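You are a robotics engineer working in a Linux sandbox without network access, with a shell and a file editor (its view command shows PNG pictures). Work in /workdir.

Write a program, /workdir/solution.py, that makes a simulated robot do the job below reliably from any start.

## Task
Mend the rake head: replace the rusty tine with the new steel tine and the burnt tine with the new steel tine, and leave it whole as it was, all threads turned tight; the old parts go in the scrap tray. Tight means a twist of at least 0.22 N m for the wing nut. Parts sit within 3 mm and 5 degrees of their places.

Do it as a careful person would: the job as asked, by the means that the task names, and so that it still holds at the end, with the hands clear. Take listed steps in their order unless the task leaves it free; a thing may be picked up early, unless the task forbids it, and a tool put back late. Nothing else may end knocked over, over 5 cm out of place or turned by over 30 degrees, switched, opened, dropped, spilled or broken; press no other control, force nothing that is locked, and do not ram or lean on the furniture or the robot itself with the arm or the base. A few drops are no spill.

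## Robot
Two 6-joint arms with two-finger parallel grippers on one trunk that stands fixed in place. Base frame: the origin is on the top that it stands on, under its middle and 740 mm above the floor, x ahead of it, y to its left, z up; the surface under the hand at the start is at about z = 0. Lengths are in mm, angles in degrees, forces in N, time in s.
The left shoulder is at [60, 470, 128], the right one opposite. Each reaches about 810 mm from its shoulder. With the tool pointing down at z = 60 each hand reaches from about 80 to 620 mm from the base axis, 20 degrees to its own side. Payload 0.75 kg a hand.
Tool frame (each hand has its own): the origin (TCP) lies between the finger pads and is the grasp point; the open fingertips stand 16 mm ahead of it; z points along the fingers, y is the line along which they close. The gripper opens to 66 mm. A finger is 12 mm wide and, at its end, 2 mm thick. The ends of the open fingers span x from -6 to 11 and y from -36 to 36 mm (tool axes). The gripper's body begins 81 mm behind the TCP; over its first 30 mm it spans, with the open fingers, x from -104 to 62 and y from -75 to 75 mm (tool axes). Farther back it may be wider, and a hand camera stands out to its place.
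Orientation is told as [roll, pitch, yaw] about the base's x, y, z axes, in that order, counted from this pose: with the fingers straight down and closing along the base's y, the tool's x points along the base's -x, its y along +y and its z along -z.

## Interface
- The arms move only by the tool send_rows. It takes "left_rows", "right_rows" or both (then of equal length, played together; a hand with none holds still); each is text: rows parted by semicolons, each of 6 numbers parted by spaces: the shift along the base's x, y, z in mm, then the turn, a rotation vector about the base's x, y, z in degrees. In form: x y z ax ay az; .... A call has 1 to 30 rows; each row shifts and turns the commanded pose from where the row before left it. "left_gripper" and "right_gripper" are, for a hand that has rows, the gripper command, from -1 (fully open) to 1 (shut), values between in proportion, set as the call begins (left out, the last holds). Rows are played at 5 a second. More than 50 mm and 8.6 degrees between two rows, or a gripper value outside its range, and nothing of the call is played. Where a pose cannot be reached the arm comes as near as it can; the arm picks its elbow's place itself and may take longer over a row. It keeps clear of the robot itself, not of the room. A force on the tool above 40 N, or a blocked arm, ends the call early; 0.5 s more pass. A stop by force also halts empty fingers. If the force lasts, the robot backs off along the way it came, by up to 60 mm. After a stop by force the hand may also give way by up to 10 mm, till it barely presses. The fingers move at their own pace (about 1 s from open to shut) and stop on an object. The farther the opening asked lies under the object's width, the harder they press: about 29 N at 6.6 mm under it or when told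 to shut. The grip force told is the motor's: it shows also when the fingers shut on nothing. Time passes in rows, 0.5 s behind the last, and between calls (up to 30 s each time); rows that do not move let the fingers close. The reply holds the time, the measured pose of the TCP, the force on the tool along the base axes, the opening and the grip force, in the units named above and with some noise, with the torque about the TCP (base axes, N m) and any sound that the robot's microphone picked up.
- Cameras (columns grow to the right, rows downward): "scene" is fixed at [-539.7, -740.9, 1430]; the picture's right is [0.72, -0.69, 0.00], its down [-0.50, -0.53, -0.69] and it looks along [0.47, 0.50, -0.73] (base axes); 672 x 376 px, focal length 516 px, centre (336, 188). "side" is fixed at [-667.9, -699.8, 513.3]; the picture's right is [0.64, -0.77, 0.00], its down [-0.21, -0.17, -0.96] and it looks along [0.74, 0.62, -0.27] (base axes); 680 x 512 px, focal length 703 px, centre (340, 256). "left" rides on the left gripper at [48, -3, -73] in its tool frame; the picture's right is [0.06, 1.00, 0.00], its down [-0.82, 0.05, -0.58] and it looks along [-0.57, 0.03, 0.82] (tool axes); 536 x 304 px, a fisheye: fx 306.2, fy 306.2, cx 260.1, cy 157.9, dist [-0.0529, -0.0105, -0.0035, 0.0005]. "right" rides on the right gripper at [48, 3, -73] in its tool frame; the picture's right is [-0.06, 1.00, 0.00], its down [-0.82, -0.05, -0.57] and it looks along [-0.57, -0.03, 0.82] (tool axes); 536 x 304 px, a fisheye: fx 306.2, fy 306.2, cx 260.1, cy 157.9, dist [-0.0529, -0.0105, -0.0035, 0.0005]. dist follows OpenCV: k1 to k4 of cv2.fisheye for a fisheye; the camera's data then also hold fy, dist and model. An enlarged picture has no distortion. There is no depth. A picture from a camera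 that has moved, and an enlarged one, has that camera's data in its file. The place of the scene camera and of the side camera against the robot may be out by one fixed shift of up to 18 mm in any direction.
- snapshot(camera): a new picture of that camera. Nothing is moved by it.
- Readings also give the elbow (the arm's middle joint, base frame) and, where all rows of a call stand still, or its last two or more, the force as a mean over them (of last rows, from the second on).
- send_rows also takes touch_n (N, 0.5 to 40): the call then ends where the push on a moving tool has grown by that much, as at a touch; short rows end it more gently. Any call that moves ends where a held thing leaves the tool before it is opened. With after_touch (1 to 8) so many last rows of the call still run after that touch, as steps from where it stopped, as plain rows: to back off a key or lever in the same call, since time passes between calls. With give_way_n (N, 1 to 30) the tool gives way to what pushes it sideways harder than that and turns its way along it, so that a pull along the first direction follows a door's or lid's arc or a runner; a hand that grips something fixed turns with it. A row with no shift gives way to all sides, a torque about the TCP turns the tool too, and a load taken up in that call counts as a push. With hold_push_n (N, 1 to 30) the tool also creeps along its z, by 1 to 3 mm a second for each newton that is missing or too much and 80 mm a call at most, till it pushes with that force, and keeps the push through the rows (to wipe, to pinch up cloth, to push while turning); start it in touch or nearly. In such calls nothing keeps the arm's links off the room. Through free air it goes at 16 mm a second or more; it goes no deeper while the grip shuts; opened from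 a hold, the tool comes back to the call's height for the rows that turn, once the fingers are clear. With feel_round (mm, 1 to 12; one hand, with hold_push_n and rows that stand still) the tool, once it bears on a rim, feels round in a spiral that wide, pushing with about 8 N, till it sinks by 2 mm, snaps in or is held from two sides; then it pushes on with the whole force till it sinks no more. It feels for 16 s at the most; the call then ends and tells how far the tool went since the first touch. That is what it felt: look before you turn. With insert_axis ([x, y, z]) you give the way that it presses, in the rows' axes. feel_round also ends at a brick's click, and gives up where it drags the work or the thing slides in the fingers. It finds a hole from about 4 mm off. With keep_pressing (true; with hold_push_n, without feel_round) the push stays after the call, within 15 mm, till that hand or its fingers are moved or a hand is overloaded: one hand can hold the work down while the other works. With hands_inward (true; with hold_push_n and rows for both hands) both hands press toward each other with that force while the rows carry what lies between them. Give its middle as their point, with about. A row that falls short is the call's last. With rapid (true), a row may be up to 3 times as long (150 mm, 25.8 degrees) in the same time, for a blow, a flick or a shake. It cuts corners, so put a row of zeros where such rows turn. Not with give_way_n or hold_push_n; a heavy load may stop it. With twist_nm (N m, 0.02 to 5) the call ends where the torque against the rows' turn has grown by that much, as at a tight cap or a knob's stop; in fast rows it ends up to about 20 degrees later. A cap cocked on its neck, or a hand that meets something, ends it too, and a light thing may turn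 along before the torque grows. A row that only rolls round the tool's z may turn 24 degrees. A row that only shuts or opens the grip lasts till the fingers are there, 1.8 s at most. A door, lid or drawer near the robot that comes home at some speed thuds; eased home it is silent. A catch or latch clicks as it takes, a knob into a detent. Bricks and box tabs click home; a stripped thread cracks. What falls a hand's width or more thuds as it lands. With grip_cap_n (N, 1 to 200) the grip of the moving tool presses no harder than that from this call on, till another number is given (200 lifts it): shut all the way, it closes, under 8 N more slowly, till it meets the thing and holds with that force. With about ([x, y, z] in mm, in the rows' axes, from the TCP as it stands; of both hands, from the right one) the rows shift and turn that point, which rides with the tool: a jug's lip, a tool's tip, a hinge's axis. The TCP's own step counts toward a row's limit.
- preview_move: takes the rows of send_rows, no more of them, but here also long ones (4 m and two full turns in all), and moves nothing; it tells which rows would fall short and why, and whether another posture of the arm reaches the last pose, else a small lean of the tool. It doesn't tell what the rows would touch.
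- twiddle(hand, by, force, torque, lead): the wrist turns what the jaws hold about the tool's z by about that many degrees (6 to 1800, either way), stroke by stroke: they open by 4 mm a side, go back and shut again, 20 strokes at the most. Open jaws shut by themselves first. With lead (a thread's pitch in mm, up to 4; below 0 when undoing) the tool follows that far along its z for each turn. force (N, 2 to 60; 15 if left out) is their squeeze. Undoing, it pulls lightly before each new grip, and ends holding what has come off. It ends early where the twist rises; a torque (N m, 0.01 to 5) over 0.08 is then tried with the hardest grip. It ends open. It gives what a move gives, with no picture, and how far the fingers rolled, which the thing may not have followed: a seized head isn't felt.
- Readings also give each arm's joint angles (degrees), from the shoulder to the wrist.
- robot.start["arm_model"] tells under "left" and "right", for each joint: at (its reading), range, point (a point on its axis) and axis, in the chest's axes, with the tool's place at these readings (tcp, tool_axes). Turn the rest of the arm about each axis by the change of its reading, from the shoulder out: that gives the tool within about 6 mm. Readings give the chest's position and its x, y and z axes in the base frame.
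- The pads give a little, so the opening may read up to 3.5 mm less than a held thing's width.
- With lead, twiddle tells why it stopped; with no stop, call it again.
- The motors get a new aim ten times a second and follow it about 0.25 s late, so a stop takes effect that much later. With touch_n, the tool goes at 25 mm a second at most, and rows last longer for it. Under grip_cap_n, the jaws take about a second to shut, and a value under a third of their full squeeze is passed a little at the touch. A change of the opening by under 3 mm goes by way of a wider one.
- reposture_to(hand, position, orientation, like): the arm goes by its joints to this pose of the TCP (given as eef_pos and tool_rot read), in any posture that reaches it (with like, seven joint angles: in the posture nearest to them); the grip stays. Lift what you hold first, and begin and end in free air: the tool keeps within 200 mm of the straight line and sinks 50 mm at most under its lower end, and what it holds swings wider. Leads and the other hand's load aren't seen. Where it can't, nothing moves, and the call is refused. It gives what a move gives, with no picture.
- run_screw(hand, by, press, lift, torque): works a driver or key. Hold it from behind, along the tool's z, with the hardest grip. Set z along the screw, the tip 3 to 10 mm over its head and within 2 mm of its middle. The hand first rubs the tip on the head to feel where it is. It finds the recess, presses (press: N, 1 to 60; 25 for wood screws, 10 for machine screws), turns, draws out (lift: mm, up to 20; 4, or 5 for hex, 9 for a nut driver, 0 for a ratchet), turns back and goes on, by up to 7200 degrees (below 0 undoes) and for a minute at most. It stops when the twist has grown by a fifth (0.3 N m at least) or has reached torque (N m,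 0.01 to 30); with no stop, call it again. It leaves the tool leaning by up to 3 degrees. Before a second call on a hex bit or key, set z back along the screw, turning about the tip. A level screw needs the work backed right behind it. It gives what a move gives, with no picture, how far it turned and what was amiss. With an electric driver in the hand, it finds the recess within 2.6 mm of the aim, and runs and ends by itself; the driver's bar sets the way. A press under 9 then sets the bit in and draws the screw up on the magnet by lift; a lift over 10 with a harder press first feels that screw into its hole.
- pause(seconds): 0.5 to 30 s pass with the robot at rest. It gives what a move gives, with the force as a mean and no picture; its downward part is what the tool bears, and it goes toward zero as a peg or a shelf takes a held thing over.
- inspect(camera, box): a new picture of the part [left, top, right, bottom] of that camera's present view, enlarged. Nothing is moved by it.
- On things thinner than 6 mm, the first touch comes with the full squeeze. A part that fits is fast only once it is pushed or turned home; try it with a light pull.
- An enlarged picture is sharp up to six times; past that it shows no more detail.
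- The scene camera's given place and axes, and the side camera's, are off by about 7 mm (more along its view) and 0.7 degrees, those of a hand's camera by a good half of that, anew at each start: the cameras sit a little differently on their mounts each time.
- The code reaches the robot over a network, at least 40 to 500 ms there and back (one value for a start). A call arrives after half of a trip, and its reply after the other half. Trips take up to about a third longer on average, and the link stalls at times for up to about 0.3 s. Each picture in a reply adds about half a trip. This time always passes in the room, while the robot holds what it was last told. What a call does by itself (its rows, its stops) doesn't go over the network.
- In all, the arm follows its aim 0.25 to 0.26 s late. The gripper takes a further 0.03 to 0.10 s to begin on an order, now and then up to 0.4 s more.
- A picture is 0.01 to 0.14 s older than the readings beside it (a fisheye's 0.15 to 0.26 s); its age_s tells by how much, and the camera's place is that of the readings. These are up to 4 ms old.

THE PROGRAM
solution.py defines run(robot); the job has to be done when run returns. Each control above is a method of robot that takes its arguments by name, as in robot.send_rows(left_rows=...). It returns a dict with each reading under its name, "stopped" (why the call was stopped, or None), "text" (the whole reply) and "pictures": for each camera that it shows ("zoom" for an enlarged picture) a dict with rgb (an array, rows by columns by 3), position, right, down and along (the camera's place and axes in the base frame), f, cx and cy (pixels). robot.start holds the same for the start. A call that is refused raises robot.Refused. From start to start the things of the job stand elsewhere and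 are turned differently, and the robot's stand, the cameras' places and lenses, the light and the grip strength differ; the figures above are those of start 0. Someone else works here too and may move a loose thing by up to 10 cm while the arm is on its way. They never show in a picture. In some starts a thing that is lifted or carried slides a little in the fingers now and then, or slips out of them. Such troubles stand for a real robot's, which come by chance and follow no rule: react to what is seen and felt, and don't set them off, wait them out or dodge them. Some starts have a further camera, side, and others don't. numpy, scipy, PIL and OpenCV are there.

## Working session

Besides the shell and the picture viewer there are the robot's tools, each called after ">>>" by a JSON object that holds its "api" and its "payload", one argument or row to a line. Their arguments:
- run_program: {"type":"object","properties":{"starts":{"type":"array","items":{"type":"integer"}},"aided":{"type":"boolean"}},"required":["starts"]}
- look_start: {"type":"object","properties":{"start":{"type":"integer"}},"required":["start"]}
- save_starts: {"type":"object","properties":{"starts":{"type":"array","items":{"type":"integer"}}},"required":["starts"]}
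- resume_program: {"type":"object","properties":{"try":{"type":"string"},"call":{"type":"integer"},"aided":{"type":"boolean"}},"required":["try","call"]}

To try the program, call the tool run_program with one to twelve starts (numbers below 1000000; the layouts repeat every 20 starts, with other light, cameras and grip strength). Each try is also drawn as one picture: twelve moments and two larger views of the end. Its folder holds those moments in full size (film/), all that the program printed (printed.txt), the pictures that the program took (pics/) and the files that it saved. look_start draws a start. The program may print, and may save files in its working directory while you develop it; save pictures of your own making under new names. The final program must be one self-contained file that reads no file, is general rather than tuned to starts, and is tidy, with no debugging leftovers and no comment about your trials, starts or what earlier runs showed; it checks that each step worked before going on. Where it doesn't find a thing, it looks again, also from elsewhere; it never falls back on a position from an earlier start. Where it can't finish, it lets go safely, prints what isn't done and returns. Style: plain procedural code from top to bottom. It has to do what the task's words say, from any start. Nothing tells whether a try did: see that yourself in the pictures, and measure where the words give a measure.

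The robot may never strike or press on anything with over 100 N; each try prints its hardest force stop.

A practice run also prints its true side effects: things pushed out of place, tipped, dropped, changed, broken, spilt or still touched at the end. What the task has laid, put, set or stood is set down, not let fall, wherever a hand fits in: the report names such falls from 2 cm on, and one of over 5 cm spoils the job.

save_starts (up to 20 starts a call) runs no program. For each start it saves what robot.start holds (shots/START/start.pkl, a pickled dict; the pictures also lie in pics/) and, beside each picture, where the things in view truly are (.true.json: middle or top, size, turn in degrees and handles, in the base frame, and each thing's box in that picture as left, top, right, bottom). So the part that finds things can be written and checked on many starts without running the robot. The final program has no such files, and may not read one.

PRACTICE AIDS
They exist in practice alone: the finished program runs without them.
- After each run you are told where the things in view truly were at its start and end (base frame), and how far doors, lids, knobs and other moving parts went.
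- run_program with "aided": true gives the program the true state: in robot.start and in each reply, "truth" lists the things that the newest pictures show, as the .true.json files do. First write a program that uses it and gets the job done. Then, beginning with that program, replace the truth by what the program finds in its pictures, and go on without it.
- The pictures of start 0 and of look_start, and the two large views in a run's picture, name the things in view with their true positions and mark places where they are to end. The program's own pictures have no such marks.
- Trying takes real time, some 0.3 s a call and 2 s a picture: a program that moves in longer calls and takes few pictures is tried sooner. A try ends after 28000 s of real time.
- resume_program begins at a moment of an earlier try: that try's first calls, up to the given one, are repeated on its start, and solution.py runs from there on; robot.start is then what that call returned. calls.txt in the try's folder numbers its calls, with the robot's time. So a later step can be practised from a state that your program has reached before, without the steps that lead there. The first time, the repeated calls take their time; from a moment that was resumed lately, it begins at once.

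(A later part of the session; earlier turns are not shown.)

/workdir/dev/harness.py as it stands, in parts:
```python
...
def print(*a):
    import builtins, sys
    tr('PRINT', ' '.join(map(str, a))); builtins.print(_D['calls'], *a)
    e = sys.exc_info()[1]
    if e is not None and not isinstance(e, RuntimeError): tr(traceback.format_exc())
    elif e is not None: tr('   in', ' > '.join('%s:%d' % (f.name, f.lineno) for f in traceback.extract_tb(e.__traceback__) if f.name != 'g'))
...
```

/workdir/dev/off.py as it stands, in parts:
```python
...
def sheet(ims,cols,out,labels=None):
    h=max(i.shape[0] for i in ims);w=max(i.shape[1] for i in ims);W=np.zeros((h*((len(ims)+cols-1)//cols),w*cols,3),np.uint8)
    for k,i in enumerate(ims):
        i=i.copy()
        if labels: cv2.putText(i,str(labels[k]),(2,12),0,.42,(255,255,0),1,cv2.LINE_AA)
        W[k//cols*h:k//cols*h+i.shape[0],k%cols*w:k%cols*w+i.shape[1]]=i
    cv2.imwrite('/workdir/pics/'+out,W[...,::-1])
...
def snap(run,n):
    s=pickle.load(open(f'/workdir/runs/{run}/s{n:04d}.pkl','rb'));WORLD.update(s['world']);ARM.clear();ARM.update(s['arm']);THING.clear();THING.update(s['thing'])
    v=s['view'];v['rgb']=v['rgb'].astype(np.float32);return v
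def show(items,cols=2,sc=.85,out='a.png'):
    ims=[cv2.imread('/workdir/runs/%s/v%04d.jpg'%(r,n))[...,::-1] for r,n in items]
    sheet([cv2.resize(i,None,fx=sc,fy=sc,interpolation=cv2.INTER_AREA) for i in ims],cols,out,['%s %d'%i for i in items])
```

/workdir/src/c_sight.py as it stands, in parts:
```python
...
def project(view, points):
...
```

```bash
cd /workdir; awk '$1>=435 && $1<=470' runs/018_start120/trace.txt | cut -c1-170; grep -E "park_nut|pick_up_nut" -A1 runs/018_start120/trace.txt | grep travel | cut -c1-120; awk '$1>=700 && $1<=740' runs/018_start131/trace.txt | grep -E "spot|travel|pick|PRINT" | cut -c1-170
```

```text
 435  fit view435 True [ 0.06  0.49 -0.82  0.04 -0.02 -0.05] stand 0.93 rake 0.93 strip 0.94 right fingers 0.99
 435  share_in view435 1 1.00
 435  spot view435 STUD FOUND 0.54 of 1 <311.3 -53.3 147.6 y0.8 t0.0> shift [-0.63  0.29  0.  ] [0. 0. 0.]
 435 ==== step 12 put_nut_on -160 clock 938 real 2509
 435  pick_up_nut [right,left] [nut,-160]
 437   grip 54 <309.8 -51.2 182.8 y91.4 t1.2> F[-2.2 -3.8 -1.7] Tz0.05 w53.5
 437   grip 54 <306.6 268.8 181.6 y-88.8 t0.5> F[-1.4  0.5  0. ] Tz0.00 w53.5
 437   travel left <260.0 340.0 290.0 y-0.0 t0.0>
 438    = off [-1.   -1.09 -1.84  0.14  0.19 -0.27] F[-0.5 -0.9 -4. ] Tz-0.08 w53.5
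 438   travel right <118.8 -143.8 65.6 y91.5 t0.0> right_gripper=-0.64
 439    = off [-3.72  2.74  2.74  0.33  0.15  0.28] F[1.5 0.8 3. ] Tz0.08 w53.5
 440   fit view440 True [ 0.01 -0.76 -0.23 -0.1   0.02 -0.18] stand 1.00 right fingers 1.00
 440    spot view440 NUT NONE 0.04 of 6 <114.8 -144.3 0.4 y92.2 t1.7> shift [-0.54  3.81  0.74] [-0.64 -1.18  0.66]
 440  PRINT trouble: a wing nut is not where it was
 440     in attempt:2106 > put_nut_on:1585 > pick_up_nut:1503 > reach_round_nut:1389 > expect:1266 > require:972
 440  regain_footing
 442   grip 66.00 <258.6 339.6 290.4 y0.1 t0.0> F[0.2 0.1 1.3] Tz-0.11 w65.5
 442   rise_clear left
 444   grip 66.00 <113.9 -142.6 66.7 y91.7 t0.2> F[ 2.6  4.  -2.8] Tz0.06 w65.5
 444   move r<113.9 -142.6 101.7 y91.7 t0.2> speed=7
 445    = off [-0.24 -0.72  0.95 -0.08  0.03 -0.01] F[ 0.8  0.7 -5.4] Tz0.00 w65.5
 445   rise_clear right
 445  find_again [nut,-160] [[ 4.9  -0.04  0.03]
 447   grip 66 <258.4 339.4 290.5 y0.1 t0.1> F[-1.2  0.  -1.1] Tz0.00 w65.5
 447   grip 66 <113.0 -143.2 103.0 y91.6 t0.3> F[-0.8 -2.1 -2.3] Tz-0.05 w65.5
 447   travel right <105.0 -143.7 290.0 y-0.0 t0.0>
 448    = off [ 0.78  1.44 -1.36 -0.31 -0.11  0.26] F[-0.2 -7.  -5.9] Tz0.11 w65.5
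 449   fit view449 True [-0.34  1.13  0.61  0.17  0.08  0.24] stand 0.97 strip 0.97 right fingers 0.96
 450   spot view450 NUT FOUND 0.57 of 30 <124.0 -87.1 -0.5 y-88.2 t0.9> shift [ 1.47 -1.96 -0.45] [-0.84  0.15  8.05]
 451   spot view451 NUT NONE 0.56 of 31 <123.7 -87.2 0.1 y-88.1 t1.5> shift [ 0.03 -0.3   0.56] [-0.61  0.14  0.13]
 452   spot view452 NUT NONE 0.38 of 30 <369.8 -130.3 19.0 y91.6 t0.7> shift [-2.37  1.03  1.99] [ 0.71  0.14 17.88]
 452  pick_up_nut [right,left] [nut,-160]
 454   grip 54 <104.5 -138.4 290.8 y0.5 t0.3> F[ 0.8 -1.6 -1.4] Tz0.08 w53.5
 454   grip 54 <258.9 339.7 292.0 y0.1 t0.3> F[-0.7 -0.2 -1.1] Tz-0.02 w53.5
 454   travel right <124.0 -87.2 66.1 y91.9 t0.0> right_gripper=-0.64
 455    = off [-1.62  0.97  1.49  0.57  0.06 -0.05] F[-0.1  1.3  3.7] Tz-0.10 w53.5
 456   fit view456 True [ 0.42 -1.32 -0.26 -0.2  -0.03 -0.13] stand 1.00 right fingers 1.00
 456    spot view456 NUT FOUND 0.56 of 1 <124.1 -87.0 0.4 y-88.3 t1.3> shift [-0.14  0.46  0.33] [ 0.65  0.66 -0.25]
 456   settle r<124.3 -87.3 49.4 y91.7 t0.0> tolerance=1.50
 457    = off [-0.35 -1.42  0.63 -0.04  0.08  0.16] F[-0.3  2.1  2.6] Tz-0.09 w53.5
 457   move r<124.3 -87.3 22.4 y91.7 t0.0> speed=7 free=True
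 458    = off [ 1.34 -0.31 -0.23  0.05  0.06 -0.07] F[-0.9  1.   2.7] Tz0.00 w53.5
 459   fit view459 True [-0.    0.   -0.03  0.01  0.    0.  ] right fingers 0.71
 459    spot view459 NUT FOUND 0.56 of 1 <124.1 -87.2 -0.4 y-87.9 t1.2> shift [ 0.17 -0.   -0.8 ] [-0.42 -0.81  0.4 ]
 459   settle r<124.4 -87.2 20.6 y92.1 t0.0> tolerance=0.70
 465    = off [-0.34 -0.34 -1.03 -0.02  0.61  0.18] F[ 0.  -1.6  1.2] Tz0.01 w53.5
 467   grip 0 <124.5 -87.0 19.4 y91.9 t0.5> F[-0.3  2.7 -0.5] Tz0.06 w38.1
 467   move r<124.9 -87.1 64.4 y91.9 t0.5>
 468    = off [-0.2  -1.28 -2.03 -0.28  0.03  0.09] F[ 0.9  0.  -5.4] Tz0.02 w38.1
 469   fit view469 True [ 0.24 -0.27  0.04 -0.05 -0.05  0.04] stand 1.00
 469    spot view469 NUT FOUND 0.49 of 7 <124.3 -88.2 42.7 y-87.9 t1.0> shift [0.65 0.19 1.53] [0.56 0.06 0.2 ]
 469     held [ 0.6   0.07 19.47] [ -0.42   1.03 179.8 ] pitch -0.3
 469  slip_nut_over right [nut,-160] -160
 469   travel right <311.7 -53.4 192.5 y150.0 t0.0>
 470    = off [ 1.12 -1.65 -3.56 -0.37  0.23 -0.07] F[ -7.5 -11.4  -4.4] Tz-0.08 w38.1
  78   travel right <119.9 -145.8 62.1 y90.0 t0.8>
 157   travel left <105.3 154.6 60.5 y-90.0 t1.6>
 235   travel left <119.9 245.9 63.2 y-60.0 t0.3>
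 702   spot view702 NUT FOUND 0.48 of 31 <336.1 178.3 13.6 y61.5 t54.0> shift [-1.7   0.87  1.4 ] [-0.47  1.69 10.61]
 703   spot view703 NUT NONE 0.47 of 31 <179.5 -436.3 14.1 y-179.8 t3.7> shift [-0.09  0.06  0.36] [1.93 0.49 0.2 ]
 704   spot view704 NUT NONE 0.40 of 30 <402.9 -679.3 10.1 y-88.9 t57.1> shift [ 2.87  0.71 -0.22] [-0.27  2.87  1.05]
 704   travel right <260.0 -400.0 315.0 y-0.0 t0.0>
 707   spot view707 NUT NONE 0.25 of 30 <271.9 -249.7 21.2 y-91.6 t4.8> shift [ 3.48 -0.41 -0.24] [-0.99  4.67  3.75]
 708   spot view708 NUT NONE 0.35 of 30 <413.6 155.0 2.1 y49.0 t62.4> shift [13.78  5.44 -3.05] [  0.31  -2.4  -18.32]
 708   travel right <280.0 -300.0 315.0 y90.0 t0.0>
 711   spot view711 NUT NONE 0.32 of 30 <177.5 -295.3 18.0 y-6.2 t7.9> shift [-1.11 -5.89  2.99] [ 1.41  7.79 -2.19]
 712   spot view712 NUT NONE 0.40 of 30 <309.0 48.1 21.3 y-0.6 t2.8> shift [ 4.57  2.13 -0.34] [ 0.46 -2.81 15.88]
 713   spot view713 NUT NONE 0.36 of 30 <506.1 68.7 9.3 y75.3 t51.0> shift [ 4.16 -0.72 -0.76] [  0.96   9.22 -12.67]
 714   spot view714 NUT NONE 0.38 of 30 <552.9 140.7 16.8 y95.8 t54.5> shift [-3.33 -5.31 -2.78] [-0.43  5.52  6.94]
 714   travel right <280.0 -250.0 315.0 y-90.0 t0.0>
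 716   travel right <330.0 -250.0 315.0 y-180.0 t0.0>
 720   spot view720 NUT FOUND 0.60 of 30 <53.9 -160.3 -1.7 y-89.3 t0.7> shift [-1.3   0.05 -1.7 ] [-0.69 -0.11  8.17]
 721   spot view721 NUT NONE 0.60 of 31 <53.5 -160.2 -2.2 y-89.2 t0.8> shift [-0.13 -0.44 -0.52] [-0.05 -0.01  0.03]
 722   spot view722 NUT NONE 0.39 of 30 <324.7 41.3 9.6 y-86.6 t55.3> shift [ 0.62 -1.19  4.81] [ 7.56  5.14 -1.56]
 723   spot view723 NUT NONE 0.41 of 30 <377.5 40.6 9.5 y-88.8 t55.8> shift [-0.03 -5.06  6.06] [5.62 4.26 3.13]
 723  pick_up_nut [right,left] [nut,-160]
 725   travel right <53.7 -160.1 63.8 y90.8 t0.0> right_gripper=-0.64
 727    spot view727 NUT FOUND 0.63 of 1 <55.1 -162.0 -0.1 y-89.1 t1.2> shift [1.85 1.52 2.1 ] [-0.44 -0.16  0.14]
 731    spot view731 NUT FOUND 0.62 of 1 <55.1 -161.2 0.2 y-89.0 t0.5> shift [-0.77  0.04  0.34] [0.94 0.61 0.11]
 736    spot view736 NUT FOUND 0.52 of 7 <57.5 -164.6 41.3 y-88.8 t0.9> shift [-0.27  0.08 -0.92] [-0.03 -0.66 -0.9 ]
 736   travel right <258.8 -159.8 192.4 y150.0 t0.0>
 738    spot view738 NUT FOUND 0.62 of 1 <257.9 -157.0 174.2 y-30.6 t0.4> shift [-0.44 -0.12 -0.16] [-0.25  0.61  0.42]
 740    spot view740 NUT FOUND 0.63 of 1 <252.1 -152.2 160.2 y-31.1 t1.1> shift [ 0.03  0.12 -0.15] [ 0.55 -0.39 -0.35]
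 740   spot view740 STUD FOUND 0.57 of 1 <260.3 -159.1 147.3 y0.2 t0.0> shift [0.76 0.9  0.  ] [0. 0. 0.]
```

```bash
cd /workdir/dev; python3 -c "
from off import *
show([('018_start120',n) for n in (440,444)]+[('018_start131',n) for n in (595,604,621,622)],3,.6)
"
```

```text
[ WARN:0@0.528] global loadsave.cpp:275 findDecoder imread_('/workdir/runs/018_start120/v0444.jpg'): can't open/read file: check file path/integrity
Traceback (most recent call last):
  File "<string>", line 3, in <module>
    show([('018_start120',n) for n in (440,444)]+[('018_start131',n) for n in (595,604,621,622)],3,.6)
    ~~~~^^^^^^^^^^^^^^^^^^^^^^^^^^^^^^^^^^^^^^^^^^^^^^^^^^^^^^^^^^^^^^^^^^^^^^^^^^^^^^^^^^^^^^^^^^^^^^
  File "/workdir/dev/off.py", line 46, in show
    ims=[cv2.imread('/workdir/runs/%s/v%04d.jpg'%(r,n))[...,::-1] for r,n in items]
         ~~~~~~~~~~~~~~~~~~~~~~~~~~~~~~~~~~~~~~~~~~~~~~^^^^^^^^^^
TypeError: 'NoneType' object is not subscriptable
```

View /workdir/pics/a.png

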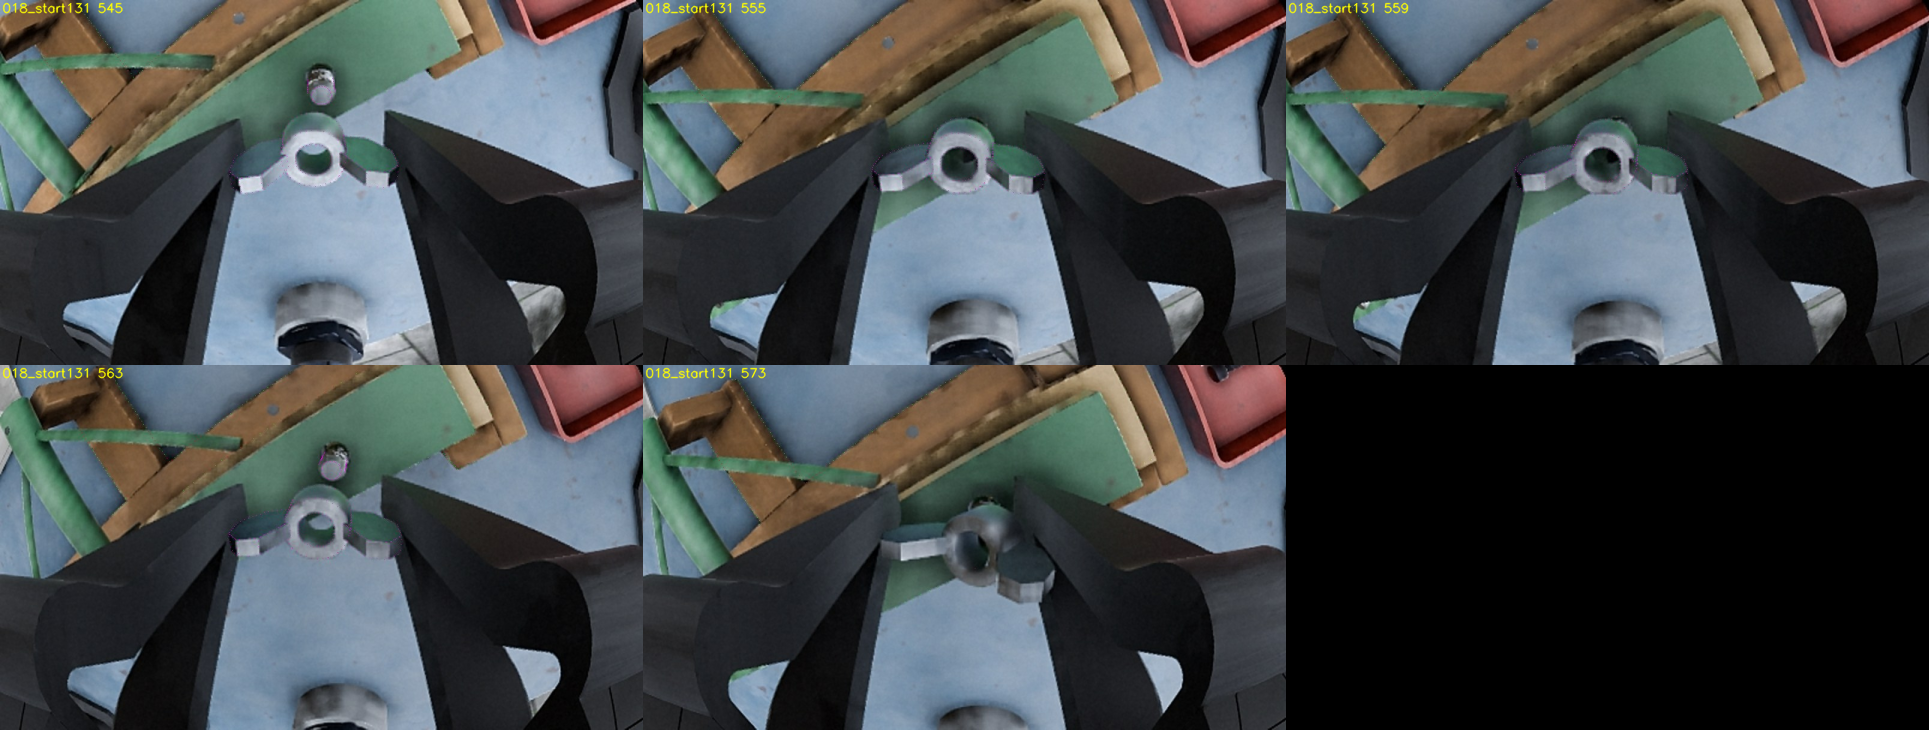

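```bash
cd /workdir/dev; cat > t41.py <<'E'
from off import *
import os
ims=[];lab=[]
for f in sorted(glob.glob('/workdir/runs/018_start120/s*.pkl')):
    n=int(f[-8:-4])
    if not 80<=n<=450: continue
    v=snap('018_start120',n)
    if v['dist'] is None: continue
    P=np.array([[119,-145,8.],[124,-87,8]]);px=project(v,P)
    ok=((px>0)&(px<v['size'])).all(1)
    if ok.any():
        im=v['rgb'].astype(np.uint8).copy()
        for p,c in zip(px,((255,0,0),(0,255,0))): cv2.circle(im,tuple(p.astype(int).tolist()),22,c,1)
        ims.append(cv2.resize(im,None,fx=.7,fy=.7,interpolation=cv2.INTER_AREA));lab.append('%d %s'%(n,v['hand']))
print(lab);sheet(ims[-20:],4,'a.png',lab[-20:])
E
python3 t41.py; grep -n "" ../runs/018_start120/calls.txt | sed -n '436,440p' | cut -c1-200; ls ../runs/018_start120/film
```

```text
['80 right', '86 right', '89 left', '94 left', '98 left', '112 left', '132 left', '152 left', '167 left', '171 left', '207 left', '229 left', '245 left', '247 right', '250 left', '251 right', '259 left', '260 right', '263 right', '269 right', '294 right', '317 left', '331 left', '352 right', '366 left', '378 left', '387 left', '391 right', '396 right', '404 right', '407 left', '410 left', '411 right', '429 left', '430 right', '434 left', '435 right', '440 right', '449 right']
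436:436 944.2 s send_rows
437:437 945.3 s send_rows
438:438 949.5 s send_rows
439:439 952.5 s send_rows
440:440 952.7 s snapshot
00_0s.png
01_58s.png
02_98s.png
03_164s.png
04_259s.png
05_405s.png
06_562s.png
07_781s.png
08_961s.png
09_1211s.png
10_1417s.png
11_1660s.png
```

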